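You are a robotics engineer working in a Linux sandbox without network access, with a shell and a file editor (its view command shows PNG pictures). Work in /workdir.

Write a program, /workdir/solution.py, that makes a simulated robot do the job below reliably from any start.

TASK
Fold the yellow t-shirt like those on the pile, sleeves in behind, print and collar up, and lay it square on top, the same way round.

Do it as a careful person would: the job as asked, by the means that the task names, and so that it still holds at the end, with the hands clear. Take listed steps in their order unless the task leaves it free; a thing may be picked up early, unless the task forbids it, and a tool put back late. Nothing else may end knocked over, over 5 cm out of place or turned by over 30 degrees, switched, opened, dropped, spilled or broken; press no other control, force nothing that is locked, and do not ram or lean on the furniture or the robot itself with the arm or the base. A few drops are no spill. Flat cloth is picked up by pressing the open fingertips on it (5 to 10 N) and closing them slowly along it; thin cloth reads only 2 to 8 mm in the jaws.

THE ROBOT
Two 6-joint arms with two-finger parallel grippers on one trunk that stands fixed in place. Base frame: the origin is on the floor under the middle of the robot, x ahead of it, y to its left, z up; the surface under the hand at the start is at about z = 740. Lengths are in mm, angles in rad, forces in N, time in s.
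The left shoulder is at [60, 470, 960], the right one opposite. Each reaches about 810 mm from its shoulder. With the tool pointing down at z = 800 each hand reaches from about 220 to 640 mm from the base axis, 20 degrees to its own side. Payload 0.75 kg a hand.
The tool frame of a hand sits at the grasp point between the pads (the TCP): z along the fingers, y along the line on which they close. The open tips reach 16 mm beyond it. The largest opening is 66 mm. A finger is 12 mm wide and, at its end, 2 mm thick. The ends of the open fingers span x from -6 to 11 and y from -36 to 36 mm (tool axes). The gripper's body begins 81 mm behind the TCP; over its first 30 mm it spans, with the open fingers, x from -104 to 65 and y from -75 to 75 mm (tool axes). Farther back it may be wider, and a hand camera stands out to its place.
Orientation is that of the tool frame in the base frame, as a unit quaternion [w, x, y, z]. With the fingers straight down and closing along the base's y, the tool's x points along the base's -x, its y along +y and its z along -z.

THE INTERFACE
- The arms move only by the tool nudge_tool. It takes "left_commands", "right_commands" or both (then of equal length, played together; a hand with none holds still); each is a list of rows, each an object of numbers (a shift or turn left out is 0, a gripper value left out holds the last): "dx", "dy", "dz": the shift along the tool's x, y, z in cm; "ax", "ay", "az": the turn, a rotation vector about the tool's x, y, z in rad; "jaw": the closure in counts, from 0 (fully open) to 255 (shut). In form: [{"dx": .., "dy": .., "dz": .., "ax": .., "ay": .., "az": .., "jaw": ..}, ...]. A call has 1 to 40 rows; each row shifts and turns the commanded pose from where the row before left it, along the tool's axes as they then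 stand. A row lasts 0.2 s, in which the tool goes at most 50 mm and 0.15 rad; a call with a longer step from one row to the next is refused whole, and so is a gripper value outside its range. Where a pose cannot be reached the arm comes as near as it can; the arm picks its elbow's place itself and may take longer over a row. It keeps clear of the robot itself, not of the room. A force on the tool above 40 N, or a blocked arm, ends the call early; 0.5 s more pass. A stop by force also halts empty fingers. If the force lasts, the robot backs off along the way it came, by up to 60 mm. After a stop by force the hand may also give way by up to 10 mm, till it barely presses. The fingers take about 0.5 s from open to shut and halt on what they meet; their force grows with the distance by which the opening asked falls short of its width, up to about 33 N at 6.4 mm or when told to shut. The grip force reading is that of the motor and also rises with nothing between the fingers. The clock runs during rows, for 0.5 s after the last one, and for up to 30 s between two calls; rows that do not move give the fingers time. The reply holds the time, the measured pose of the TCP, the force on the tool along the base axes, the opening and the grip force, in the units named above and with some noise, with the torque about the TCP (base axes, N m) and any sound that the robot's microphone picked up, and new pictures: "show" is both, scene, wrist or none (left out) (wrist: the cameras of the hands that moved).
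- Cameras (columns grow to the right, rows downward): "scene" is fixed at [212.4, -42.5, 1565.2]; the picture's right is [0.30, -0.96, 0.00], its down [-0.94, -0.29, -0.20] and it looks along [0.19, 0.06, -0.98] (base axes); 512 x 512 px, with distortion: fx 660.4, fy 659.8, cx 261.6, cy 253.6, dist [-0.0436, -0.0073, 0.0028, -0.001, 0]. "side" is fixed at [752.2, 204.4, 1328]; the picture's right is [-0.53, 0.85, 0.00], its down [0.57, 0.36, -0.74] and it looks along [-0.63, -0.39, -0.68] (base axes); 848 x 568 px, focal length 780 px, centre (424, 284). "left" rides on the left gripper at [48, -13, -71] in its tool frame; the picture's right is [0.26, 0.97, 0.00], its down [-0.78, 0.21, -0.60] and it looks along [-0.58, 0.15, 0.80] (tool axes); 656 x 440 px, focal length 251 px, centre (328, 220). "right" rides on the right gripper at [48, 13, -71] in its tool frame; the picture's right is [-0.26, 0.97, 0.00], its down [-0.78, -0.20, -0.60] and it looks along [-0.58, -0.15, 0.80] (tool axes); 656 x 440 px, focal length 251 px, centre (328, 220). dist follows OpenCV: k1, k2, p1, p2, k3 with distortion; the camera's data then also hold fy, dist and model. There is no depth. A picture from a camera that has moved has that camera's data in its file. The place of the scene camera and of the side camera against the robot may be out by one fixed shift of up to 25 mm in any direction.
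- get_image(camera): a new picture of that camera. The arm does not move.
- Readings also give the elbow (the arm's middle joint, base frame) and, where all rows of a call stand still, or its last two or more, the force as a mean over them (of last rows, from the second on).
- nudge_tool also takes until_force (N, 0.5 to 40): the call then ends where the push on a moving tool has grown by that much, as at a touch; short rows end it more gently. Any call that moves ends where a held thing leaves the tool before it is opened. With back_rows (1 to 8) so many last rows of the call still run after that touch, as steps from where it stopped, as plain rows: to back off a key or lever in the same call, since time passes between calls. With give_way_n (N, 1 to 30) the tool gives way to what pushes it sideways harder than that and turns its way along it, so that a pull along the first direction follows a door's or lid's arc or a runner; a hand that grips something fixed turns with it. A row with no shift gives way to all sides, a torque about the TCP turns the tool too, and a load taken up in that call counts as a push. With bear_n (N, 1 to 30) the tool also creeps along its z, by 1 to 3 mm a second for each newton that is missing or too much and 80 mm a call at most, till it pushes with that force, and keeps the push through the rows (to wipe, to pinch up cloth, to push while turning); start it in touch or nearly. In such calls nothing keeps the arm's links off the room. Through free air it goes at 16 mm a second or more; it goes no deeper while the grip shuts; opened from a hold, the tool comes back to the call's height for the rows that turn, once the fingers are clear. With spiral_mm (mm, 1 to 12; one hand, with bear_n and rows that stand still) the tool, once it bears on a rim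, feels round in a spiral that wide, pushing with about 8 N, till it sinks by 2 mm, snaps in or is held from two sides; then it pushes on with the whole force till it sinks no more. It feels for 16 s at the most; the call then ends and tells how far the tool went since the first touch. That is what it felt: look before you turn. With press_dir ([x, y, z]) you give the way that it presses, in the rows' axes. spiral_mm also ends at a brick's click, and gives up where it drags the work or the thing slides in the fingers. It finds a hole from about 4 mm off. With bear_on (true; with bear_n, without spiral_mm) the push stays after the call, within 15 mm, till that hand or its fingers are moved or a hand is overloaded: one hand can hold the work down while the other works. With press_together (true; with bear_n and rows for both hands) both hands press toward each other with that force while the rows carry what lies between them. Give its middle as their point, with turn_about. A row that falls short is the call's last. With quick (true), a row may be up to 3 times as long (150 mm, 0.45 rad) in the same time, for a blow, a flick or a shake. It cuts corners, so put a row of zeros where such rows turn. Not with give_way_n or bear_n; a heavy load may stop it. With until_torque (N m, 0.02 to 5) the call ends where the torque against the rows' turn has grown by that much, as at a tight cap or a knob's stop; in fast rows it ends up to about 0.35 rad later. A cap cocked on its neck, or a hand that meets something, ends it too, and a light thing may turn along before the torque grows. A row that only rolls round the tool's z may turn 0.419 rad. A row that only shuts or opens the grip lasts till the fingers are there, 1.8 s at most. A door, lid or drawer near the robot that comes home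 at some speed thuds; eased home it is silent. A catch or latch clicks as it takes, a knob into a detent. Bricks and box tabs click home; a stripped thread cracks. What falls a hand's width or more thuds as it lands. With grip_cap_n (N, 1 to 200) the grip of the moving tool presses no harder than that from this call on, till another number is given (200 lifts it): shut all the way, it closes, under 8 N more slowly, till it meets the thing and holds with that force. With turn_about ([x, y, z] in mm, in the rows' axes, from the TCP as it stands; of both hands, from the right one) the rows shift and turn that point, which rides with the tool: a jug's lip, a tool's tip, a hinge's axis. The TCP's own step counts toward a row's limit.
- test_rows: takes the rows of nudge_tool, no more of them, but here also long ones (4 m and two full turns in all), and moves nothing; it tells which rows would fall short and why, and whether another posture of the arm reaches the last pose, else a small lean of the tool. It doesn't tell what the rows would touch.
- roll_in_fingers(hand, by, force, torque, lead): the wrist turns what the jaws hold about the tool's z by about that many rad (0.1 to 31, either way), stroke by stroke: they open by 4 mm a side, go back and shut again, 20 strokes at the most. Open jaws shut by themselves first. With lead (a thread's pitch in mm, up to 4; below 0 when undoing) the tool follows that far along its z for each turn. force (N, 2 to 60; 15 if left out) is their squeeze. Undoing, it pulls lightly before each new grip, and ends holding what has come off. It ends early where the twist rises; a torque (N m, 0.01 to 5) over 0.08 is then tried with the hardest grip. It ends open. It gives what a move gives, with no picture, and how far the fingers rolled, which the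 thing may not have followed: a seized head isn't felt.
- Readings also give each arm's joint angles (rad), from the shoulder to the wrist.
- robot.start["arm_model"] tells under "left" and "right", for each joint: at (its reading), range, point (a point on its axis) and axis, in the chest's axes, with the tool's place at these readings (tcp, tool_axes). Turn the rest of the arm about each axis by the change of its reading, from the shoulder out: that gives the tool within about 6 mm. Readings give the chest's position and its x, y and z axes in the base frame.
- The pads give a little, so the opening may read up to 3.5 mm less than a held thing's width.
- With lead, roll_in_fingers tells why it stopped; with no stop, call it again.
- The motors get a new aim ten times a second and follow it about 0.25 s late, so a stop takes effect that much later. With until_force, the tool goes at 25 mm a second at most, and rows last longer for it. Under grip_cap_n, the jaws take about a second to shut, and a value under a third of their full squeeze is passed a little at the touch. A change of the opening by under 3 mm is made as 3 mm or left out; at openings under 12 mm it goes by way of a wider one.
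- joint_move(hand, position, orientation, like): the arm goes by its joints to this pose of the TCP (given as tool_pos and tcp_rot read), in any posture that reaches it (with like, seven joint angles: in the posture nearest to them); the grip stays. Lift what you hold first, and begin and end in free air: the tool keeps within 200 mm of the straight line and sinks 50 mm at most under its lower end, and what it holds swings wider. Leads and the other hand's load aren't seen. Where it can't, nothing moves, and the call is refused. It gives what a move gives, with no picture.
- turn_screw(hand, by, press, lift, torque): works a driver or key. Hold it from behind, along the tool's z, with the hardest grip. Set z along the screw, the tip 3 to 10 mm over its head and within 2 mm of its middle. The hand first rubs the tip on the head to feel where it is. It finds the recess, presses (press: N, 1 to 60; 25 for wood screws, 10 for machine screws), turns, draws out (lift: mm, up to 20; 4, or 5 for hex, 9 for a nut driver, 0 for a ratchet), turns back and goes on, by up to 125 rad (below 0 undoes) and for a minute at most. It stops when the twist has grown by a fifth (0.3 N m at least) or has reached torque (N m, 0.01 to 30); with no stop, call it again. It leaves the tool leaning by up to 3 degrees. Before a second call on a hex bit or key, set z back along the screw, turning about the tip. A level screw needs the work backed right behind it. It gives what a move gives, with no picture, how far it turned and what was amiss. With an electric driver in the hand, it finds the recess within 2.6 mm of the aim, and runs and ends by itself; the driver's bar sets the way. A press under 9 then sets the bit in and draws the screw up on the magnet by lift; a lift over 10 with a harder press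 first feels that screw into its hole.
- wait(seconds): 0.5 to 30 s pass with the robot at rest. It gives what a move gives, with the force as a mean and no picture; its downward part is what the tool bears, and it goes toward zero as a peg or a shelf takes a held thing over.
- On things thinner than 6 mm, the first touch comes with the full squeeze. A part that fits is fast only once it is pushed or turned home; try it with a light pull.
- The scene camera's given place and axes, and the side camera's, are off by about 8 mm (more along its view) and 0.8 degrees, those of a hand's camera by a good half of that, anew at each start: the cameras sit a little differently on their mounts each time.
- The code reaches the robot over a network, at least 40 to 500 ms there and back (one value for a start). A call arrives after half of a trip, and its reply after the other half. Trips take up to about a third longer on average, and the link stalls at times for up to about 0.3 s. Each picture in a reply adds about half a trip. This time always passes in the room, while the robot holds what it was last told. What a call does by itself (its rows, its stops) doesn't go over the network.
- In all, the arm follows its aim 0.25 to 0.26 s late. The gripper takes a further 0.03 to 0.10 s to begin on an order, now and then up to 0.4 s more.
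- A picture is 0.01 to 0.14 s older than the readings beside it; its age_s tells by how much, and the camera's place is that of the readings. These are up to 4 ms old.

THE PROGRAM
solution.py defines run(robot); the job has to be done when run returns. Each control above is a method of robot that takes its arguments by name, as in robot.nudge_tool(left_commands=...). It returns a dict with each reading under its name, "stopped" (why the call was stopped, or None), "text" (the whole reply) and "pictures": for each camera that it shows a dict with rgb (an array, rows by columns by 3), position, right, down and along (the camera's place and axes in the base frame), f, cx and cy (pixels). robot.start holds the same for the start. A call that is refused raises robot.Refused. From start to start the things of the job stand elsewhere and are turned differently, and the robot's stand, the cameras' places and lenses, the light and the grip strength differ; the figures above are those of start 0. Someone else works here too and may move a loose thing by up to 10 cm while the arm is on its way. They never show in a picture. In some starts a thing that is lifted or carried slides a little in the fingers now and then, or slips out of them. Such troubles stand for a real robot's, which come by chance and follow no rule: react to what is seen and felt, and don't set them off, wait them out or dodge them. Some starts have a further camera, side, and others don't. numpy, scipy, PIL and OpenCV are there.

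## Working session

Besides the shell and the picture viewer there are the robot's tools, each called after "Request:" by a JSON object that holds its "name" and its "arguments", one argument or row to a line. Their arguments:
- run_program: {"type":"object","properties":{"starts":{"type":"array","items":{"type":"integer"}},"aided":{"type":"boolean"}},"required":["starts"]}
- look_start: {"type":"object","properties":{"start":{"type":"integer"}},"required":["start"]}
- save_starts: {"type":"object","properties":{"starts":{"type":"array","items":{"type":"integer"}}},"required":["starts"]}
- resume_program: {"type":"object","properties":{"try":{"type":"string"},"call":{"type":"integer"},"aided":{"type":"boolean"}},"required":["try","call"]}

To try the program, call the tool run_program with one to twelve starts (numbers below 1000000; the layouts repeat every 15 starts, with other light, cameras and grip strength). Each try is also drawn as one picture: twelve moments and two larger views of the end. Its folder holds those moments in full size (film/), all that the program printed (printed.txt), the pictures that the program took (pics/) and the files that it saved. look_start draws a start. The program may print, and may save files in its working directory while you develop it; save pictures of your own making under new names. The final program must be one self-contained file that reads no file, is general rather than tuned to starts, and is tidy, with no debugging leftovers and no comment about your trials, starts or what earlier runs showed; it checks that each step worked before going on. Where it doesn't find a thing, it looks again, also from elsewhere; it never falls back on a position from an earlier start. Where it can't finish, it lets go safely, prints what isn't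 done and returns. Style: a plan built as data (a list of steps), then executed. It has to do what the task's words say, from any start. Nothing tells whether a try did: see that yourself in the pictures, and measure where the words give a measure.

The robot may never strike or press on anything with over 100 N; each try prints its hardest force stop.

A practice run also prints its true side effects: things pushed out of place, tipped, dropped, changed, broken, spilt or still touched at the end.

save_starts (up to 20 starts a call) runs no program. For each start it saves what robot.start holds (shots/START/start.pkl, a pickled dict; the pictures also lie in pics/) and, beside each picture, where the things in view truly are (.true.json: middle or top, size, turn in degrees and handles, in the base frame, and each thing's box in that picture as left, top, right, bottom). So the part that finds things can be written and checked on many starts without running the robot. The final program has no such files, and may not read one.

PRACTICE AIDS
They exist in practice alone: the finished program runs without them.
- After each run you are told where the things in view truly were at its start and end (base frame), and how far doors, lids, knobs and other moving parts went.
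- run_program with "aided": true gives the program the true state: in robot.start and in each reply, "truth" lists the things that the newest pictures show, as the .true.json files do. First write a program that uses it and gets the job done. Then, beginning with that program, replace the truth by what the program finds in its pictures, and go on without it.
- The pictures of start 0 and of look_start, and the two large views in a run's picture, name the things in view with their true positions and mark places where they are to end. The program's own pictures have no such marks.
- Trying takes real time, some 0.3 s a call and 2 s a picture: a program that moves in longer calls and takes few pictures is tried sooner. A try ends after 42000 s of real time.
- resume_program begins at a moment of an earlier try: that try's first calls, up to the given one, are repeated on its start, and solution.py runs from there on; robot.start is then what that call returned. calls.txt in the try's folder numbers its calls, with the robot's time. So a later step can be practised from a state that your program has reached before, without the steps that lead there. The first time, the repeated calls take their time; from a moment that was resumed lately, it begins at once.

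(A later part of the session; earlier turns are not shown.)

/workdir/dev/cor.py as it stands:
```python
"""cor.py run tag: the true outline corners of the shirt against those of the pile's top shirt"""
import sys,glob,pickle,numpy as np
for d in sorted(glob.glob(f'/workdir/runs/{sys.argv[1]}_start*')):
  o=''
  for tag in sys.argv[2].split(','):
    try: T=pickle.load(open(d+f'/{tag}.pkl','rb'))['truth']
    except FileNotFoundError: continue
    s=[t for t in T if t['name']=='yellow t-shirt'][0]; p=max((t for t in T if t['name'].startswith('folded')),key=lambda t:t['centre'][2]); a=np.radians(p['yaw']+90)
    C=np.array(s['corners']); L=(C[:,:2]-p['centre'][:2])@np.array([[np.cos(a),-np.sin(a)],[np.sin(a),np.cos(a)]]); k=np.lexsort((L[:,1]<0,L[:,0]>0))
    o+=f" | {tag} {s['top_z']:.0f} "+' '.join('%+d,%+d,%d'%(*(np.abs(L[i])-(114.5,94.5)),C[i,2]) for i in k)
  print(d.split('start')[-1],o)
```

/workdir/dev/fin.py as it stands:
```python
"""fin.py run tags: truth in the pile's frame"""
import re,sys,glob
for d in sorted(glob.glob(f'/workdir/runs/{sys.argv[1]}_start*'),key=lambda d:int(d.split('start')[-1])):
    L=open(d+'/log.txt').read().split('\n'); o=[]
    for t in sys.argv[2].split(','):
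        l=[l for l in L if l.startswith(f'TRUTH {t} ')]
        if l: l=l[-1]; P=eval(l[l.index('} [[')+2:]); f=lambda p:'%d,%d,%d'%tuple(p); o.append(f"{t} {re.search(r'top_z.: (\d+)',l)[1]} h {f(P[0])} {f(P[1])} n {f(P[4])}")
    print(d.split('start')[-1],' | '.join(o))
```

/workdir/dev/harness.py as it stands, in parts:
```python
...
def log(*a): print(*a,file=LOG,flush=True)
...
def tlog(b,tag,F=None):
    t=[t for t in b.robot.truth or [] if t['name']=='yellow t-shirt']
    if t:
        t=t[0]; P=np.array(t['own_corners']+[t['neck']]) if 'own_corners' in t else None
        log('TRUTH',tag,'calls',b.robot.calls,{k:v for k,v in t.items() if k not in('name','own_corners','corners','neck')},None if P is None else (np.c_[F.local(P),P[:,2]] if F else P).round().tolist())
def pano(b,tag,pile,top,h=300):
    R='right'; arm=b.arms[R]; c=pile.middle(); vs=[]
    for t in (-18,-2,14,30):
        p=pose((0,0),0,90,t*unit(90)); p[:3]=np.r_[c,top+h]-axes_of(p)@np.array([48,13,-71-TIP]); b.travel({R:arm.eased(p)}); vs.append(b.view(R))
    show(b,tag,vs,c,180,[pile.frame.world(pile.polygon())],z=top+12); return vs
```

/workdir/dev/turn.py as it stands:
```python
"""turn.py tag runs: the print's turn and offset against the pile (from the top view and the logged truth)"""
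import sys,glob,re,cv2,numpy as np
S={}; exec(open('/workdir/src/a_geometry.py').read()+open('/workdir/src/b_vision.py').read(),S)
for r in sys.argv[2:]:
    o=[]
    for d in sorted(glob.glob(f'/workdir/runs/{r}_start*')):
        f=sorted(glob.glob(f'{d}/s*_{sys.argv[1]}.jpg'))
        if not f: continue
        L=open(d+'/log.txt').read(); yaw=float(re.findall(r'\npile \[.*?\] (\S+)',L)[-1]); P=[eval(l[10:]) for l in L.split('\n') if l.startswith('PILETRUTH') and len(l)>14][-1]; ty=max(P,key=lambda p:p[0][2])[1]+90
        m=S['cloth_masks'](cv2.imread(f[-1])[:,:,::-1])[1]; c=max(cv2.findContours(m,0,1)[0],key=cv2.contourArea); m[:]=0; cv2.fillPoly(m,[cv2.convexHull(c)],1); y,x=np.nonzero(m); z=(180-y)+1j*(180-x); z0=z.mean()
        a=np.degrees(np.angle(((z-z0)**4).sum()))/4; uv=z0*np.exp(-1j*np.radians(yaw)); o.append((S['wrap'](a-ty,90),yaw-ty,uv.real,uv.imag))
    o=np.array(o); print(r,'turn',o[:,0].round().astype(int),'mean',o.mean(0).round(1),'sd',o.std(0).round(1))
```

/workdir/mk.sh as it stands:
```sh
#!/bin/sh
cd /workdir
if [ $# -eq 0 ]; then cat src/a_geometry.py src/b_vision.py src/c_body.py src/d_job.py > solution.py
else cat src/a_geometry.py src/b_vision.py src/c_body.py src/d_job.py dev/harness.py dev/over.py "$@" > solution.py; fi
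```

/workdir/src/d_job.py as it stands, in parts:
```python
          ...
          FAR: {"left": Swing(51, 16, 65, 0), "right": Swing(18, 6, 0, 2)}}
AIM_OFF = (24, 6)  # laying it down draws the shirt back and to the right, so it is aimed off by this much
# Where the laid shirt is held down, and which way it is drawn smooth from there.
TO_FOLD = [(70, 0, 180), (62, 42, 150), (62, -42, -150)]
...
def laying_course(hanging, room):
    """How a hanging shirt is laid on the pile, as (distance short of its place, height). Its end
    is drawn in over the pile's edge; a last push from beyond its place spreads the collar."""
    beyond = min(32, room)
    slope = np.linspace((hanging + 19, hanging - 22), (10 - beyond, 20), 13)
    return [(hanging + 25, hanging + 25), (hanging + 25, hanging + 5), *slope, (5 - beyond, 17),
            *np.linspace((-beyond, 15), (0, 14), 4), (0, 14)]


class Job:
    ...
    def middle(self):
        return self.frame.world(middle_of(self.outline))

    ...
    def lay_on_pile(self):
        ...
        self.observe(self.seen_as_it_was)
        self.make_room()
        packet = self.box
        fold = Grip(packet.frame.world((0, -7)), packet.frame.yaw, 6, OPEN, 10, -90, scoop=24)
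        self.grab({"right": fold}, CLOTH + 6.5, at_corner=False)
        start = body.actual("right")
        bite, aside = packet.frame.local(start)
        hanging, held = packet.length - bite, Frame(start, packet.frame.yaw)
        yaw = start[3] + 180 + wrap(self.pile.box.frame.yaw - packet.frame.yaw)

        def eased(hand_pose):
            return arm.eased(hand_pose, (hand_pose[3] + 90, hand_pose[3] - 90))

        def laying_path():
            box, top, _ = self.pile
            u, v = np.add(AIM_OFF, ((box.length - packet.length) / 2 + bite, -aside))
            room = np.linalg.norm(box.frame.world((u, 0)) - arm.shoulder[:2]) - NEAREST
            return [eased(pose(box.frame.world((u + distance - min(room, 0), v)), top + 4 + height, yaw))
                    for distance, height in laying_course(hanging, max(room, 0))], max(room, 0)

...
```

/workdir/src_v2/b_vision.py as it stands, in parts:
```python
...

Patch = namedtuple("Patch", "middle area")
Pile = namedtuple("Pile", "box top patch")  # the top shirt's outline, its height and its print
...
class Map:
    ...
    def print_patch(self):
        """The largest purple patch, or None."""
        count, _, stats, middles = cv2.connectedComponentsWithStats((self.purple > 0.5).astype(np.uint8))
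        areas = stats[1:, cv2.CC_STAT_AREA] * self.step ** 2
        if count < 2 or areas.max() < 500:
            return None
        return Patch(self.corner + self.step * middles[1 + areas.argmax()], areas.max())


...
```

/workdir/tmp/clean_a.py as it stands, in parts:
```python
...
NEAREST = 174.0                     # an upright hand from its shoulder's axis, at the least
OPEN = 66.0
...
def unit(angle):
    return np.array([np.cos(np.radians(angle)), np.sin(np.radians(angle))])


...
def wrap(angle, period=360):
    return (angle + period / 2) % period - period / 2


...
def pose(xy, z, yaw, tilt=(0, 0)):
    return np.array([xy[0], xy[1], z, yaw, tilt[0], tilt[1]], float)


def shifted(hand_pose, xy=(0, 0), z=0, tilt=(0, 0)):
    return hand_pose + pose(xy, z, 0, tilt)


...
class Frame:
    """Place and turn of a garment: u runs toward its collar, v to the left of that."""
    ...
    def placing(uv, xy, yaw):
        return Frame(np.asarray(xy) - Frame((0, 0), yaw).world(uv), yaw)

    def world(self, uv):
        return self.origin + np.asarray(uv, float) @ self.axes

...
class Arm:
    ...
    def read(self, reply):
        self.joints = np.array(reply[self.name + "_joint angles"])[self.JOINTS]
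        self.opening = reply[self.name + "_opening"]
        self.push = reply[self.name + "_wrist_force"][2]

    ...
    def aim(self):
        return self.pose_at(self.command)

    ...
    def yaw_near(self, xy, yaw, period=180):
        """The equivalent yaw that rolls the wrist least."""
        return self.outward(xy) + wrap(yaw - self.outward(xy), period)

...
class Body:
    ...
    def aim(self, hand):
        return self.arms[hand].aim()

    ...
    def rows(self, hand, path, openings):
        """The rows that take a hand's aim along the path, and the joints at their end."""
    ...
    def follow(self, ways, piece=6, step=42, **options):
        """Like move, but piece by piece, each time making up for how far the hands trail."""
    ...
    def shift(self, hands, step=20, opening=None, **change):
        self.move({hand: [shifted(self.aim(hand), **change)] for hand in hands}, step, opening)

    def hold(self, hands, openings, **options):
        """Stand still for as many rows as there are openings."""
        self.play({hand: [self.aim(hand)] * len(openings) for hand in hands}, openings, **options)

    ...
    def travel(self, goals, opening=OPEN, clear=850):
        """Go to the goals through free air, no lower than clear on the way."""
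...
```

```bash
cd /workdir; cp -r src src_v3; python3 - <<'E'
def sub(f,a,b):
    s=open(f).read(); assert s.count(a)==1,(a,s.count(a)); open(f,'w').write(s.replace(a,b))
J='/workdir/src/d_job.py'; V='/workdir/src/b_vision.py'
sub(J,'''AIM_OFF = (24, 6)  # laying it down draws the shirt back and to the right, so it is aimed off by this much
''','''# Laying the shirt down draws it back and to the right and turns it, so it is aimed off by this much.
AIM_OFF, AIM_TURN = (22, 7), -3
BEYOND = 45.0  # how far it is drawn beyond its place on the pile before it is pushed back
''')
sub(J,'''    beyond = min(32, room)
    slope = np.linspace((hanging + 19, hanging - 22), (10 - beyond, 20), 13)
    return [(hanging + 25, hanging + 25), (hanging + 25, hanging + 5), *slope, (5 - beyond, 17),
            *np.linspace((-beyond, 15), (0, 14), 4), (0, 14)]''','''    beyond = min(BEYOND, room)
    slope = np.linspace((hanging + 16, hanging - 22), (max(10 - beyond, -25), 20), 13)
    return [(hanging + 22, hanging + 25), (hanging + 22, hanging + 5), *slope, (7 - beyond, 17),
            *np.linspace((-beyond, 15), (0, 14), 5), (0, 14)]''')
sub(J,'''        yaw = start[3] + 180 + wrap(self.pile.box.frame.yaw - packet.frame.yaw)
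''','''        yaw = start[3] + 180 + wrap(self.pile.box.frame.yaw + AIM_TURN - packet.frame.yaw)
''')
sub(J,'''            u, v = np.add(AIM_OFF, ((box.length - packet.length) / 2 + bite, -aside))
            room = np.linalg.norm(box.frame.world((u, 0)) - arm.shoulder[:2]) - NEAREST
            return [eased(pose(box.frame.world((u + distance - min(room, 0), v)), top + 4 + height, yaw))
''','''            aim = Frame.placing((packet.length / 2 - bite, aside), box.middle() + AIM_OFF @ box.frame.axes,
                                box.frame.yaw + AIM_TURN)
            room = np.linalg.norm(aim.origin - arm.shoulder[:2]) - NEAREST
            return [eased(pose(aim.world((distance - min(room, 0), 0)), top + 4 + height, yaw))
''')
sub(V,'''Patch = namedtuple("Patch", "middle area")''','''Patch = namedtuple("Patch", "middle area turn")  # the square print; its turn is that of its diagonals''')
sub(V,'''        count, _, stats, middles = cv2.connectedComponentsWithStats((self.purple > 0.5).astype(np.uint8))
        areas = stats[1:, cv2.CC_STAT_AREA] * self.step ** 2
        if count < 2 or areas.max() < 500:
            return None
        return Patch(self.corner + self.step * middles[1 + areas.argmax()], areas.max())
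''','''        labels = cv2.connectedComponents((self.purple > 0.5).astype(np.uint8))[1]
        areas = np.bincount(labels.ravel())[1:] * self.step ** 2
        if areas.max(initial=0) < 500:
            return None
        points = self.xy[labels == 1 + areas.argmax()]
        spokes = (points - points.mean(0)) @ (1, 1j)
        return Patch(points.mean(0), areas.max(), np.angle((spokes ** 4).sum(), deg=True) / 4)
''')
E
cat > dev/v40.py <<'E'
VARIANTS={k:dict(twice=i%2) for i,k in enumerate([0,1,2,4,3,5,6,7,8,10,9,11,12,13,14])}
_course=laying_course
def setup(v):
    global laying_course
    if v.get('twice'): laying_course=lambda h,r:(lambda c:c[:-1]+[(-12,16),(-25,17),(-32,15),(-21,15),(-10,14),(0,14),(0,14)])(_course(h,r))
def spread(b,hand,point,way,gap=26):
    arm=b.arms[hand]; goal=arm.eased(pose(point,point[2],arm.yaw_near(point,way+90)))
    b.travel({hand:shifted(goal,z=60)},gap,clear=goal[2]+60); b.follow({hand:[shifted(goal,z=z) for z in (34,19,6,0,0)]},piece=3,step=14)
    b.hold([hand],list(np.linspace(gap,OPEN,6)[1:])+[OPEN]); b.shift([hand],z=60)
def after(j):
    if not j.laid: return
    box,top,old=j.pile; p=j.laid.patch; turn=wrap(p.turn-old.turn,90); log('TURN',round(turn,1),round(old.turn-box.frame.yaw,1),box.frame.axes@(p.middle-old.middle))
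    yaw=box.frame.yaw+turn; point=np.r_[p.middle+110*unit(yaw),top+14]
    for k in (1,2): spread(j.body,'right',point,yaw+90); pano(j.body,f'sp{k}',box,top); tlog(j.body,f'sp{k}',box.frame)
E
./mk.sh dev/v40.py;  (NW=9 OMP_NUM_THREADS=1 python3 dev/fake.py 5 6 > tmp/f1.txt 2>&1 &  NW=9 OMP_NUM_THREADS=1 python3 dev/fake.py 8 9 > tmp/f2.txt 2>&1; wait); cat tmp/f1.txt tmp/f2.txt | grep -v "short', [6-9],\|short', 13" | cut -c1-170; grep -a "TURN" tmp/fake/log.txt; grep -a "lay_on_pile>carry\|carry>follow" tmp/fake/log.txt | tail -9 | cut -c1-130
```

```text
5 time 451 warnings 4
6 time 449 warnings 4
8 time 447 warnings 4
9 time 446 warnings 4
TURN 0.3 -0.3 [-0.  -0.1]
TURN -0.2 0.2 [ 0.1 -0. ]
```

Request:
{"name": "run_program", "arguments": {
  "starts": [435,436,437,438,439,440,441,442,443,444,445,446],
  "aided": true
}}

```text
start 435: the program ran to its end; ended at 545 s after 382 calls; force stops 0; side effects: none; picture: runs/040_start435/film.png
truly, at the start (base frame, mm): yellow t-shirt middle [450.0, 47.0, 742.0], its own corners (two of the hem, then the upper outer ends) [[217.0, -118.0, 742.0], [220.0, 215.0, 742.0], [567.0, 298.0, 743.0], [563.0, -207.0, 743.0]], the middle of its top edge [653.0, 45.0, 742.0], 100% lying open; folded yellow t-shirt middle [393.0, -441.0, 792.0], turned -79.0 degrees; folded yellow t-shirt middle [405.0, -435.0, 771.0], turned -78.0 degrees; folded yellow t-shirt middle [398.0, -431.0, 750.0], turned -81.0 degrees
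truly, at the end (base frame, mm): yellow t-shirt middle [380.0, -445.0, 816.0], its own corners (two of the hem, then the upper outer ends) [[452.0, -398.0, 803.0], [486.0, -479.0, 811.0], [410.0, -416.0, 837.0], [410.0, -485.0, 811.0]], the middle of its top edge [478.0, -435.0, 804.0], 27% lying open; folded yellow t-shirt middle [393.0, -441.0, 792.0], turned -79.0 degrees; folded yellow t-shirt middle [405.0, -435.0, 771.0], turned -78.0 degrees; folded yellow t-shirt middle [398.0, -431.0, 750.0], turned -81.0 degrees

start 436: the program ran to its end; ended at 590 s after 384 calls; force stops 0; side effects: none; picture: runs/040_start436/film.png
truly, at the start (base frame, mm): yellow t-shirt middle [427.0, -38.0, 742.0], its own corners (two of the hem, then the upper outer ends) [[200.0, -210.0, 742.0], [192.0, 123.0, 742.0], [536.0, 217.0, 743.0], [548.0, -288.0, 743.0]], the middle of its top edge [630.0, -33.0, 742.0], 100% lying open; folded yellow t-shirt middle [373.0, -454.0, 792.0], turned -113.0 degrees; folded yellow t-shirt middle [380.0, -459.0, 771.0], turned -112.0 degrees; folded yellow t-shirt middle [376.0, -449.0, 750.0], turned -114.0 degrees
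truly, at the end (base frame, mm): yellow t-shirt middle [356.0, -430.0, 814.0], its own corners (two of the hem, then the upper outer ends) [[476.0, -418.0, 807.0], [446.0, -504.0, 805.0], [387.0, -410.0, 826.0], [364.0, -476.0, 812.0]], the middle of its top edge [454.0, -465.0, 804.0], 27% lying open; folded yellow t-shirt middle [373.0, -454.0, 792.0], turned -113.0 degrees; folded yellow t-shirt middle [380.0, -459.0, 771.0], turned -112.0 degrees; folded yellow t-shirt middle [376.0, -449.0, 750.0], turned -114.0 degrees

start 437: the program ran to its end; ended at 687 s after 380 calls; force stops 0; side effects: none; picture: runs/040_start437/film.png
truly, at the start (base frame, mm): yellow t-shirt middle [441.0, -34.0, 742.0], its own corners (two of the hem, then the upper outer ends) [[199.0, -184.0, 742.0], [221.0, 148.0, 742.0], [573.0, 210.0, 743.0], [538.0, -293.0, 743.0]], the middle of its top edge [643.0, -47.0, 742.0], 100% lying open; folded yellow t-shirt middle [368.0, -488.0, 792.0], turned -88.0 degrees; folded yellow t-shirt middle [380.0, -488.0, 771.0], turned -87.0 degrees; folded yellow t-shirt middle [373.0, -484.0, 750.0], turned -89.0 degrees
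truly, at the end (base frame, mm): yellow t-shirt middle [351.0, -488.0, 815.0], its own corners (two of the hem, then the upper outer ends) [[458.0, -443.0, 807.0], [437.0, -528.0, 816.0], [384.0, -451.0, 824.0], [379.0, -525.0, 813.0]], the middle of its top edge [456.0, -483.0, 806.0], 27% lying open; folded yellow t-shirt middle [367.0, -488.0, 792.0], turned -88.0 degrees; folded yellow t-shirt middle [380.0, -488.0, 771.0], turned -87.0 degrees; folded yellow t-shirt middle [373.0, -484.0, 750.0], turned -89.0 degrees

start 438: the program ran to its end; ended at 572 s after 377 calls; force stops 0; side effects: none; picture: runs/040_start438/film.png
truly, at the start (base frame, mm): yellow t-shirt middle [462.0, 153.0, 742.0], its own corners (two of the hem, then the upper outer ends) [[279.0, -65.0, 742.0], [196.0, 257.0, 742.0], [511.0, 426.0, 743.0], [636.0, -63.0, 743.0]], the middle of its top edge [658.0, 204.0, 742.0], 100% lying open; folded yellow t-shirt middle [412.0, -341.0, 792.0], turned -100.0 degrees; folded yellow t-shirt middle [421.0, -351.0, 771.0], turned -99.0 degrees; folded yellow t-shirt middle [416.0, -345.0, 750.0], turned -101.0 degrees
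truly, at the end (base frame, mm): yellow t-shirt middle [392.0, -333.0, 816.0], its own corners (two of the hem, then the upper outer ends) [[512.0, -298.0, 804.0], [489.0, -402.0, 808.0], [423.0, -287.0, 826.0], [403.0, -383.0, 812.0]], the middle of its top edge [495.0, -368.0, 804.0], 26% lying open; folded yellow t-shirt middle [412.0, -341.0, 792.0], turned -100.0 degrees; folded yellow t-shirt middle [421.0, -351.0, 771.0], turned -99.0 degrees; folded yellow t-shirt middle [416.0, -345.0, 750.0], turned -101.0 degrees

start 439: the program ran to its end; ended at 536 s after 382 calls; force stops 0; side effects: none; picture: runs/040_start439/film.png
truly, at the start (base frame, mm): yellow t-shirt middle [470.0, 106.0, 742.0], its own corners (two of the hem, then the upper outer ends) [[233.0, -53.0, 742.0], [244.0, 280.0, 742.0], [593.0, 354.0, 743.0], [576.0, -150.0, 743.0]], the middle of its top edge [673.0, 99.0, 742.0], 100% lying open; folded yellow t-shirt middle [351.0, -304.0, 792.0], turned -88.0 degrees; folded yellow t-shirt middle [364.0, -303.0, 771.0], turned -87.0 degrees; folded yellow t-shirt middle [357.0, -300.0, 750.0], turned -89.0 degrees
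truly, at the end (base frame, mm): yellow t-shirt middle [335.0, -301.0, 816.0], its own corners (two of the hem, then the upper outer ends) [[443.0, -229.0, 812.0], [417.0, -368.0, 810.0], [363.0, -274.0, 831.0], [362.0, -339.0, 824.0]], the middle of its top edge [433.0, -289.0, 804.0], 27% lying open; folded yellow t-shirt middle [351.0, -304.0, 792.0], turned -88.0 degrees; folded yellow t-shirt middle [364.0, -303.0, 771.0], turned -87.0 degrees; folded yellow t-shirt middle [357.0, -300.0, 750.0], turned -89.0 degrees

start 440: the program ran to its end; ended at 628 s after 378 calls; force stops 0; side effects: none; picture: runs/040_start440/film.png
truly, at the start (base frame, mm): yellow t-shirt middle [414.0, -38.0, 742.0], its own corners (two of the hem, then the upper outer ends) [[180.0, -201.0, 742.0], [185.0, 132.0, 742.0], [533.0, 212.0, 743.0], [525.0, -292.0, 743.0]], the middle of its top edge [617.0, -42.0, 742.0], 100% lying open; folded yellow t-shirt middle [323.0, -476.0, 792.0], turned -89.0 degrees; folded yellow t-shirt middle [336.0, -476.0, 771.0], turned -88.0 degrees; folded yellow t-shirt middle [328.0, -472.0, 750.0], turned -90.0 degrees
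truly, at the end (base frame, mm): yellow t-shirt middle [309.0, -476.0, 815.0], its own corners (two of the hem, then the upper outer ends) [[421.0, -427.0, 808.0], [395.0, -548.0, 804.0], [326.0, -448.0, 824.0], [322.0, -526.0, 811.0]], the middle of its top edge [417.0, -475.0, 804.0], 27% lying open; folded yellow t-shirt middle [323.0, -476.0, 792.0], turned -89.0 degrees; folded yellow t-shirt middle [336.0, -476.0, 771.0], turned -88.0 degrees; folded yellow t-shirt middle [328.0, -472.0, 750.0], turned -90.0 degrees

start 441: the program ran to its end; ended at 583 s after 386 calls; force stops 0; side effects: none; picture: runs/040_start441/film.png
truly, at the start (base frame, mm): yellow t-shirt middle [427.0, -68.0, 742.0], its own corners (two of the hem, then the upper outer ends) [[196.0, -235.0, 742.0], [195.0, 98.0, 742.0], [542.0, 184.0, 743.0], [542.0, -320.0, 743.0]], the middle of its top edge [630.0, -68.0, 742.0], 100% lying open; folded yellow t-shirt middle [437.0, -528.0, 792.0], turned -115.0 degrees; folded yellow t-shirt middle [443.0, -531.0, 771.0], turned -114.0 degrees; folded yellow t-shirt middle [440.0, -522.0, 750.0], turned -117.0 degrees
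truly, at the end (base frame, mm): yellow t-shirt middle [417.0, -521.0, 813.0], its own corners (two of the hem, then the upper outer ends) [[533.0, -526.0, 814.0], [453.0, -645.0, 761.0], [459.0, -514.0, 828.0], [419.0, -564.0, 809.0]], the middle of its top edge [516.0, -568.0, 804.0], 30% lying open; folded yellow t-shirt middle [436.0, -528.0, 792.0], turned -115.0 degrees; folded yellow t-shirt middle [443.0, -531.0, 771.0], turned -114.0 degrees; folded yellow t-shirt middle [440.0, -522.0, 750.0], turned -117.0 degrees

start 442: the program ran to its end; ended at 651 s after 379 calls; force stops 0; side effects: none; picture: runs/040_start442/film.png
truly, at the start (base frame, mm): yellow t-shirt middle [436.0, 70.0, 742.0], its own corners (two of the hem, then the upper outer ends) [[205.0, -97.0, 742.0], [204.0, 236.0, 742.0], [550.0, 323.0, 743.0], [552.0, -182.0, 743.0]], the middle of its top edge [639.0, 71.0, 742.0], 100% lying open; folded yellow t-shirt middle [334.0, -373.0, 792.0], turned -111.0 degrees; folded yellow t-shirt middle [342.0, -379.0, 771.0], turned -110.0 degrees; folded yellow t-shirt middle [338.0, -370.0, 750.0], turned -113.0 degrees
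truly, at the end (base frame, mm): yellow t-shirt middle [314.0, -361.0, 814.0], its own corners (two of the hem, then the upper outer ends) [[431.0, -352.0, 807.0], [382.0, -463.0, 806.0], [345.0, -331.0, 830.0], [322.0, -408.0, 811.0]], the middle of its top edge [414.0, -398.0, 804.0], 28% lying open; folded yellow t-shirt middle [334.0, -373.0, 792.0], turned -111.0 degrees; folded yellow t-shirt middle [342.0, -379.0, 771.0], turned -110.0 degrees; folded yellow t-shirt middle [338.0, -370.0, 750.0], turned -113.0 degrees

start 443: the program ran to its end; ended at 548 s after 388 calls; force stops 0; side effects: none; picture: runs/040_start443/film.png
truly, at the start (base frame, mm): yellow t-shirt middle [439.0, 106.0, 742.0], its own corners (two of the hem, then the upper outer ends) [[205.0, -57.0, 742.0], [211.0, 276.0, 742.0], [558.0, 356.0, 743.0], [549.0, -148.0, 743.0]], the middle of its top edge [642.0, 102.0, 742.0], 100% lying open; folded yellow t-shirt middle [466.0, -332.0, 792.0], turned -69.0 degrees; folded yellow t-shirt middle [476.0, -333.0, 771.0], turned -68.0 degrees
truly, at the end (base frame, mm): yellow t-shirt middle [450.0, -332.0, 814.0], its own corners (two of the hem, then the upper outer ends) [[509.0, -252.0, 807.0], [546.0, -387.0, 804.0], [467.0, -277.0, 828.0], [484.0, -380.0, 807.0]], the middle of its top edge [543.0, -259.0, 804.0], 31% lying open; folded yellow t-shirt middle [465.0, -332.0, 792.0], turned -69.0 degrees; folded yellow t-shirt middle [476.0, -333.0, 771.0], turned -68.0 degrees; folded yellow t-shirt middle [469.0, -328.0, 750.0], turned -70.0 degrees

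start 444: the program ran to its end; ended at 596 s after 380 calls; force stops 0; side effects: none; picture: runs/040_start444/film.png
truly, at the start (base frame, mm): yellow t-shirt middle [429.0, 23.0, 742.0], its own corners (two of the hem, then the upper outer ends) [[181.0, -117.0, 742.0], [217.0, 214.0, 742.0], [569.0, 261.0, 742.0], [515.0, -240.0, 743.0]], the middle of its top edge [631.0, 1.0, 742.0], 100% lying open; folded yellow t-shirt middle [339.0, -400.0, 792.0], turned -69.0 degrees; folded yellow t-shirt middle [350.0, -401.0, 771.0], turned -68.0 degrees; folded yellow t-shirt middle [342.0, -396.0, 750.0], turned -70.0 degrees
truly, at the end (base frame, mm): yellow t-shirt middle [319.0, -410.0, 815.0], its own corners (two of the hem, then the upper outer ends) [[403.0, -319.0, 808.0], [432.0, -433.0, 808.0], [341.0, -367.0, 819.0], [349.0, -452.0, 818.0]], the middle of its top edge [420.0, -382.0, 804.0], 28% lying open; folded yellow t-shirt middle [339.0, -400.0, 792.0], turned -69.0 degrees; folded yellow t-shirt middle [350.0, -401.0, 771.0], turned -68.0 degrees; folded yellow t-shirt middle [342.0, -396.0, 750.0], turned -70.0 degrees

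start 445: the program ran to its end; ended at 543 s after 381 calls; force stops 0; side effects: none; picture: runs/040_start445/film.png
truly, at the start (base frame, mm): yellow t-shirt middle [447.0, 139.0, 742.0], its own corners (two of the hem, then the upper outer ends) [[228.0, -43.0, 742.0], [204.0, 289.0, 742.0], [544.0, 399.0, 743.0], [580.0, -104.0, 743.0]], the middle of its top edge [649.0, 154.0, 742.0], 100% lying open; folded yellow t-shirt middle [399.0, -294.0, 792.0], turned -95.0 degrees; folded yellow t-shirt middle [409.0, -300.0, 771.0], turned -94.0 degrees; folded yellow t-shirt middle [403.0, -296.0, 750.0], turned -96.0 degrees
truly, at the end (base frame, mm): yellow t-shirt middle [382.0, -293.0, 815.0], its own corners (two of the hem, then the upper outer ends) [[493.0, -248.0, 812.0], [490.0, -358.0, 813.0], [414.0, -260.0, 833.0], [398.0, -339.0, 811.0]], the middle of its top edge [491.0, -307.0, 804.0], 28% lying open; folded yellow t-shirt middle [399.0, -294.0, 792.0], turned -95.0 degrees; folded yellow t-shirt middle [409.0, -300.0, 771.0], turned -94.0 degrees; folded yellow t-shirt middle [403.0, -296.0, 750.0], turned -96.0 degrees

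start 446: the program ran to its end; ended at 539 s after 378 calls; force stops 0; side effects: none; picture: runs/040_start446/film.png
truly, at the start (base frame, mm): yellow t-shirt middle [459.0, 93.0, 742.0], its own corners (two of the hem, then the upper outer ends) [[229.0, -75.0, 742.0], [227.0, 258.0, 742.0], [572.0, 346.0, 743.0], [576.0, -159.0, 743.0]], the middle of its top edge [662.0, 94.0, 742.0], 100% lying open; folded yellow t-shirt middle [421.0, -396.0, 792.0], turned -105.0 degrees
truly, at the end (base frame, mm): yellow t-shirt middle [408.0, -396.0, 816.0], its own corners (two of the hem, then the upper outer ends) [[516.0, -361.0, 808.0], [489.0, -465.0, 819.0], [443.0, -365.0, 820.0], [425.0, -444.0, 812.0]], the middle of its top edge [505.0, -423.0, 804.0], 27% lying open; folded yellow t-shirt middle [421.0, -396.0, 792.0], turned -105.0 degrees; folded yellow t-shirt middle [430.0, -405.0, 771.0], turned -103.0 degrees; folded yellow t-shirt middle [425.0, -396.0, 750.0], turned -106.0 degrees
```

```bash
cd /workdir; python3 dev/turn.py end 040; python3 dev/turn.py mid 040; python3 dev/fin.py 040 end,mid,sp2 ; grep -h "^TURN" runs/040*/log.txt | cut -c6- | tr '\n' ' '; cat > dev/tri.py <<'E'
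import cv2,glob,sys,numpy as np
tags=sys.argv[2].split(','); per=int(sys.argv[3]); W=int(sys.argv[4]); rows=[]
for d in sorted(glob.glob(f'/workdir/runs/{sys.argv[1]}_*')):
    ims=[]
    for t in tags:
        f=sorted(glob.glob(f'{d}/s*_{t}.jpg')); im=cv2.imread(f[-1]) if f else np.zeros((400,400,3),np.uint8)
        im=im[110:410,170:470] if 'eye' in t else im[100:400,130:530] if t=='low' else im[28:-22,25:-25]
        im=cv2.resize(im,(W,W),interpolation=cv2.INTER_AREA); cv2.putText(im,d[-3:]+t,(3,13),0,.45,(255,255,255),1); ims.append(im)
    rows.append(np.hstack(ims))
while len(rows)%per: rows.append(rows[0]*0)
cv2.imwrite('/workdir/tmp/m.png',np.vstack([np.hstack(rows[k:k+per]) for k in range(0,len(rows),per)]))
E
python3 dev/tri.py 040 end,mid,sp2 3 175
```

```text
040 turn [ -4   5   2  -1   3  -1 -10   5   6  -3   4   4] mean [  0.6   1.  -28.1   4.9] sd [4.7 0.8 5.3 7.7]
040 turn [-4  7  1 -2  4 -3 -5  5  6 -3  2  3] mean [  0.8   1.  -37.8   2. ] sd [4.  0.8 7.7 5.1]
435 end 851 h 188,32,804 204,-50,812 n 217,-4,804 | mid 841 h 188,32,804 203,-50,812 n 215,-6,804 | sp2 844 h 182,30,803 201,-56,811 n 201,-11,804
436 end 880 h 190,62,807 188,-20,804 n 196,15,804 | mid 835 h 189,65,807 190,-19,804 n 190,16,807 | sp2 837 h 188,65,807 193,-26,805 n 186,13,804
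437 end 849 h 206,38,808 191,-34,817 n 215,9,813 | mid 836 h 205,39,808 189,-33,814 n 210,7,813 | sp2 837 h 206,40,807 181,-43,816 n 202,1,806
438 end 848 h 201,49,805 199,-42,811 n 203,-11,807 | mid 843 h 201,49,805 199,-42,811 n 201,-13,807 | sp2 843 h 201,49,804 193,-57,808 n 194,-23,804
439 end 842 h 208,67,808 174,-68,808 n 200,12,804 | mid 840 h 207,67,810 172,-70,810 n 197,13,804 | sp2 841 h 206,67,812 171,-70,810 n 192,8,804
440 end 867 h 212,42,810 175,-67,804 n 197,2,804 | mid 839 h 212,43,811 179,-74,804 n 202,-2,804 | sp2 839 h 211,45,808 180,-75,804 n 205,-3,804
441 end 867 h 202,38,816 178,-100,762 n 209,-7,804 | mid 842 h 198,38,814 178,-98,761 n 203,-2,804 | sp2 842 h 199,44,814 178,-98,761 n 202,-1,804
442 end 849 h 191,48,807 182,-65,804 n 199,11,804 | mid 835 h 192,50,808 184,-67,804 n 196,10,805 | sp2 837 h 194,50,807 186,-71,806 n 194,1,804
443 end 859 h 190,35,807 168,-86,804 n 220,21,804 | mid 836 h 191,36,807 168,-86,804 n 217,21,804 | sp2 838 h 183,53,807 168,-86,804 n 212,34,804
444 end 853 h 194,48,807 180,-66,809 n 199,-14,804 | mid 833 h 193,49,807 179,-67,808 n 191,-13,804 | sp2 834 h 193,49,808 177,-67,808 n 185,-15,804
445 end 856 h 208,57,812 216,-42,815 n 214,5,804 | mid 838 h 207,56,812 215,-43,815 n 213,4,806 | sp2 839 h 208,53,812 212,-57,813 n 210,-6,804
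446 end 848 h 192,49,808 191,-49,817 n 207,5,806 | mid 838 h 191,49,808 190,-50,817 n 204,2,804 | sp2 839 h 189,51,808 186,-57,819 n 192,-12,804
-2.9 -0.2 [ 6.4 -1.2] 6.0 -0.2 [-10.8   9.2] -0.4 -1.2 [4.2 0.6] -2.4 -1.3 [-2.5 -0.5] 3.8 -1.2 [2.1 1. ] -3.4 -0.8 [ 3.1 -1.1] -4.4 0.1 [ 0.7 -3. ] 4.5 -0.9 [-8.3 -0.5] 5.7 -0.3 [12.9 10.8] -4.4 -0.1 [-5.  -2.5] 1.6 -1.2 [ 3.1 -7.5] 3.2 -1.2 [ 8.6 -4.9] 
```

View /workdir/tmp/m.png

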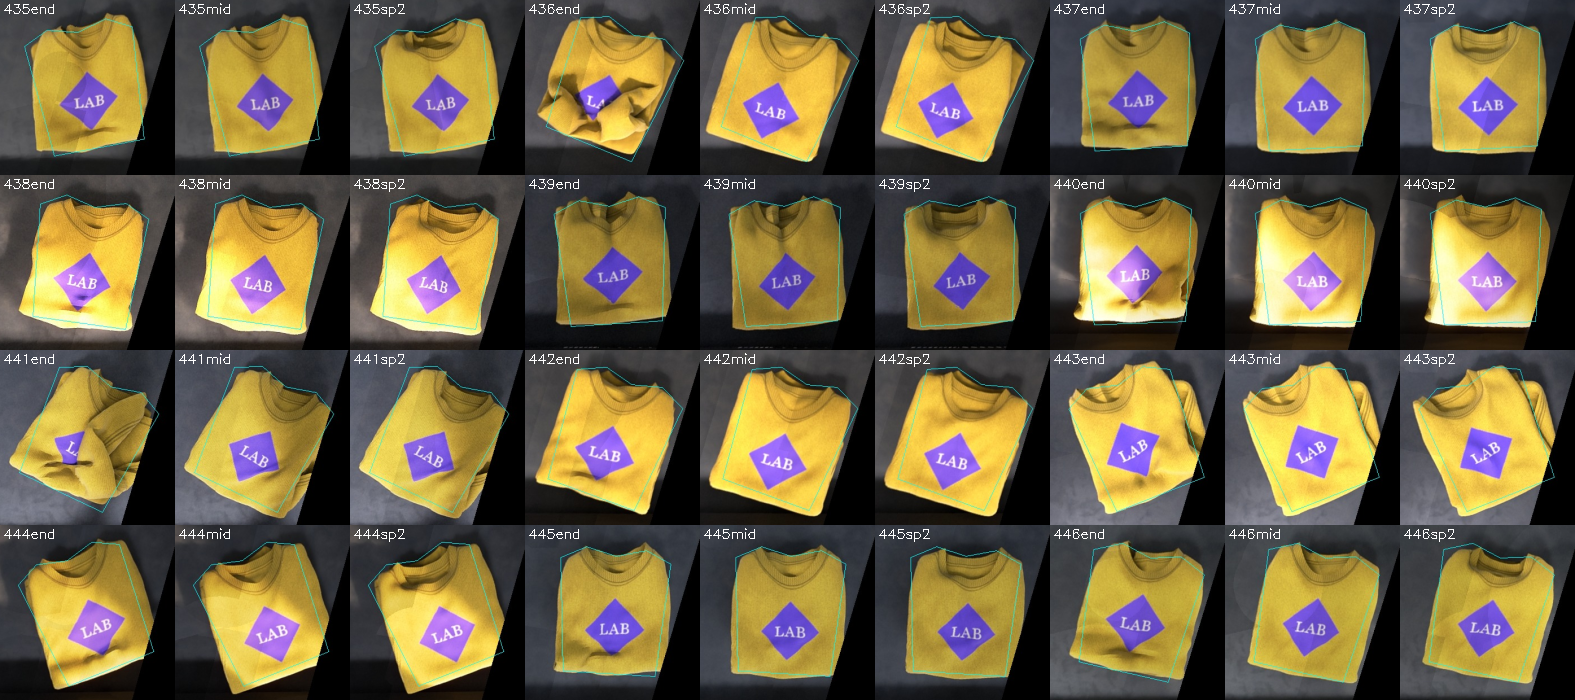

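```bash
cd /workdir; python3 dev/cor.py 040 mid; python3 dev/cor.py 034 mid; cat dev/v35.py; for r in 034 035 040; do python3 dev/fin.py $r back,half,end | sed 's/ n [-0-9,]*//g; s/ [0-9]* h//g; s/,7[0-9][0-9]//g; s/,8[0-9][0-9]//g' ; done
```

```text
435  | mid 841 -23,+3,815 -4,+0,809 -11,-34,809 -21,-7,819
436  | mid 835 +10,+3,815 -10,-8,814 -47,+17,814 -23,-44,825
437  | mid 836 -10,+2,819 -6,+2,813 -20,-13,811 -19,-13,810
438  | mid 843 -6,+1,810 -8,-1,815 -31,-7,811 -26,-16,808
439  | mid 840 -4,+0,812 -20,+6,804 -23,+0,813 -15,-18,816
440  | mid 839 -23,+11,827 -4,-7,812 -17,-10,822 -33,+1,811
441  | mid 842 -8,+3,823 -5,+0,809 -24,-18,809 -27,+1,816
442  | mid 835 +8,-2,821 -8,+5,809 -34,+4,810 -22,-21,825
443  | mid 836 -4,+2,814 -19,+2,818 -14,+0,807 -5,-23,810
444  | mid 833 -3,+3,822 +0,+3,809 -26,-9,804 -37,+9,817
445  | mid 838 -1,-6,814 -19,+2,825 -34,-4,811 -16,-12,810
446  | mid 838 -4,-9,823 -18,+6,814 -19,-11,811 -12,-5,807
345  | mid 835 +3,-5,817 -13,+0,814 -26,-3,807 -18,-29,823
346  | mid 836 +5,+0,812 +0,+5,813 -30,-7,824 -23,-23,811
347  | mid 837 -9,-9,812 -22,+16,816 -21,-17,813 -11,-9,820
348  | mid 835 +0,-7,817 -8,+10,807 -30,-13,811 -15,-22,804
349  | mid 836 -7,-11,819 -24,+19,803 -8,-20,803 -23,+12,806
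350  | mid 836 -7,-5,821 -10,+4,809 -21,-17,812 -14,+9,777
351  | mid 841 -19,-7,823 -15,+8,809 -17,-22,808 -6,-18,812
353  | mid 837 +7,-13,812 -10,+11,815 -20,-26,809 -14,-5,817
355  | mid 835 +4,-10,820 -17,+14,812 -31,+0,814 -16,-17,807
357  | mid 839 -1,-4,823 -6,+0,815 -29,-12,811 -19,-21,817
358  | mid 838 -3,-4,812 -4,+1,817 -18,-4,809 -27,+0,811
359  | mid 835 +4,-16,818 -13,+13,812 -26,-11,821 -12,-13,805
VARIANTS={k:dict(taper=13 if i%2 else 7) for i,k in enumerate([0,1,2,4,5,6,7,8,9,10,11,12,13,3])}
def setup(v):
    t=v.get('taper',7)
    for side in SWINGS:
        s=SWINGS[side]['right']; SWINGS[side]['right']=s._replace(short=s.short-2*t,drift=s.drift-0.45*t)
345 back 1,-37 20,22 | half 212,-41 203,27 | end 206,59 211,-11
346 back -3,-24 8,21 | half 200,-18 181,48 | end 192,56 183,-41
347 back 2,-21 17,21 | half 208,-20 199,49 | end 210,49 213,-43
348 back 2,-28 9,27 | half 216,-27 209,31 | end 200,27 207,-42
349 back 7,-20 22,29 | half 205,-21 195,45 | end 216,61 215,-71
350 back 3,-31 18,22 | half 215,-25 193,42 | end 209,38 208,-98
351 back -3,-21 11,23 | half 209,-13 198,36 | end 212,28 207,-33
353 back 6,-27 17,34 | half 211,-33 206,36 | end 207,36 209,-92
355 back 7,-25 13,31 | half 215,-28 204,47 | end 208,48 221,-58
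357 back 1,-31 20,22 | half 215,-19 172,66 | end 194,29 183,-56
358 back 5,-23 18,28 | half 213,-41 196,52 | end 216,81 211,-42
359 back 4,-20 15,23 | half 210,-38 201,26 | end 201,78 200,-33
360 back 8,-19 25,13 | half 215,-19 194,35 | end 218,51 216,-37
361 back 4,-2 14,-7 | half 4,-4 14,-7
362 back 2,-12 22,13 | half 194,-18 170,61 | end 200,43 199,-24
364 back 8,2 19,1 | half 185,0 171,0 | end 180,27 180,-1
365 back 12,-9 20,9 | half 196,-32 184,20 | end 188,33 197,-57
366 back 6,1 20,3 | half 184,7 172,15 | end 194,19 189,-22
367 back 5,-9 11,15 | half 183,-15 192,-2 | end 188,41 216,-6
368 back 9,0 20,-4 | half 199,-7 177,38 | end 192,57 191,-28
369 back 5,-15 17,14 | half 189,-25 167,63 | end 183,20 175,-49
370 back 11,-5 29,6 | half 193,-26 164,43 | end 197,52 192,-25
371 back -2,-6 13,15 | half 189,-7 168,51 | end 175,39 188,-37
372 back 9,6 23,-4 | half 191,0 185,12 | end 186,42 186,-7
435 back 9,-23 19,20 | half 219,-29 198,42 | end 188,32 204,-50
436 back -1,-25 6,21 | half 202,-28 188,53 | end 190,62 188,-20
437 back -1,-20 19,22 | half 210,-3 173,62 | end 206,38 191,-34
438 back 2,-25 11,25 | half 209,-53 199,23 | end 201,49 199,-42
439 back 0,-22 18,21 | half 211,-18 177,65 | end 208,67 174,-68
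440 back -4,-30 19,23 | half 212,-18 190,34 | end 212,42 175,-67
441 back 4,-20 16,31 | half 204,-7 182,61 | end 202,38 178,-100
442 back 2,-24 10,25 | half 204,-26 191,68 | end 191,48 182,-65
443 back 6,-28 20,16 | half 209,-21 189,57 | end 190,35 168,-86
444 back -1,-27 15,31 | half 206,-26 196,19 | end 194,48 180,-66
445 back 9,-22 16,29 | half 212,-30 200,49 | end 208,57 216,-42
446 back -1,-20 11,26 | half 205,-18 189,51 | end 192,49 191,-49
```

```bash
cd /workdir; python3 dev/fin.py 040 turned,foldA,slid,foldB,back,half | sed 's/ n [-0-9,]*//g; s/ [0-9]* h//g' ; python3 dev/sheet.py 040 back:.25:.5:.75:.99,half 6 260
```

```text
435 turned 4,-174,742 5,153,742 | foldA 0,-173,742 8,5,759 | slid -1,-170,743 6,22,761 | foldB 4,-20,757 3,25,761 | back 9,-23,758 19,20,754 | half 219,-29,743 198,42,746
436 turned 5,-169,742 4,158,742 | foldA 0,-163,742 8,18,758 | slid 3,-164,742 9,22,757 | foldB 4,-15,757 2,28,757 | back -1,-25,758 6,21,757 | half 202,-28,742 188,53,754
437 turned 14,-175,742 10,152,742 | foldA 11,-172,742 17,17,758 | slid 5,-164,742 19,23,756 | foldB 4,-17,757 12,27,756 | back -1,-20,758 19,22,756 | half 210,-3,744 173,62,754
438 turned 3,-168,742 12,158,742 | foldA 5,-170,742 13,20,757 | slid 1,-165,742 14,27,757 | foldB 4,-17,758 8,30,757 | back 2,-25,758 11,25,757 | half 209,-53,746 199,23,744
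439 turned 4,-168,742 8,162,742 | foldA 1,-163,742 14,22,757 | slid 1,-164,743 14,28,758 | foldB 3,-15,758 9,33,758 | back 0,-22,759 18,21,759 | half 211,-18,744 177,65,760
440 turned 13,-178,742 6,150,742 | foldA 10,-175,742 17,12,758 | slid 6,-172,742 16,19,758 | foldB 1,-24,755 10,30,758 | back -4,-30,756 19,23,758 | half 212,-18,746 190,34,746
441 turned 16,-175,742 10,152,742 | foldA 11,-168,742 21,26,762 | slid 10,-169,742 20,31,764 | foldB 13,-14,756 12,35,763 | back 4,-20,759 16,31,763 | half 204,-7,747 182,61,750
442 turned 5,-170,742 10,158,742 | foldA 5,-168,742 14,20,760 | slid 3,-164,743 16,28,759 | foldB 4,-18,758 10,31,759 | back 2,-24,758 10,25,760 | half 204,-26,744 191,68,750
443 turned 0,-172,742 5,156,742 | foldA -2,-172,742 10,9,761 | slid -2,-171,742 12,12,759 | foldB -2,-23,760 10,20,760 | back 6,-28,761 20,16,760 | half 209,-21,745 189,57,751
444 turned 1,-171,742 4,156,742 | foldA -1,-164,742 11,20,757 | slid 1,-167,742 11,31,757 | foldB 1,-20,757 5,37,758 | back -1,-27,757 15,31,756 | half 206,-26,745 196,19,744
445 turned 9,-175,742 12,153,742 | foldA 9,-173,742 15,13,755 | slid 6,-171,742 15,19,754 | foldB 7,-25,757 9,24,755 | back 9,-22,757 16,29,755 | half 212,-30,745 200,49,747
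446 turned 4,-164,742 8,163,742 | foldA 1,-160,742 14,22,759 | slid 2,-160,742 14,31,760 | foldB 9,-15,756 11,34,760 | back -1,-20,757 11,26,760 | half 205,-18,745 189,51,746
```

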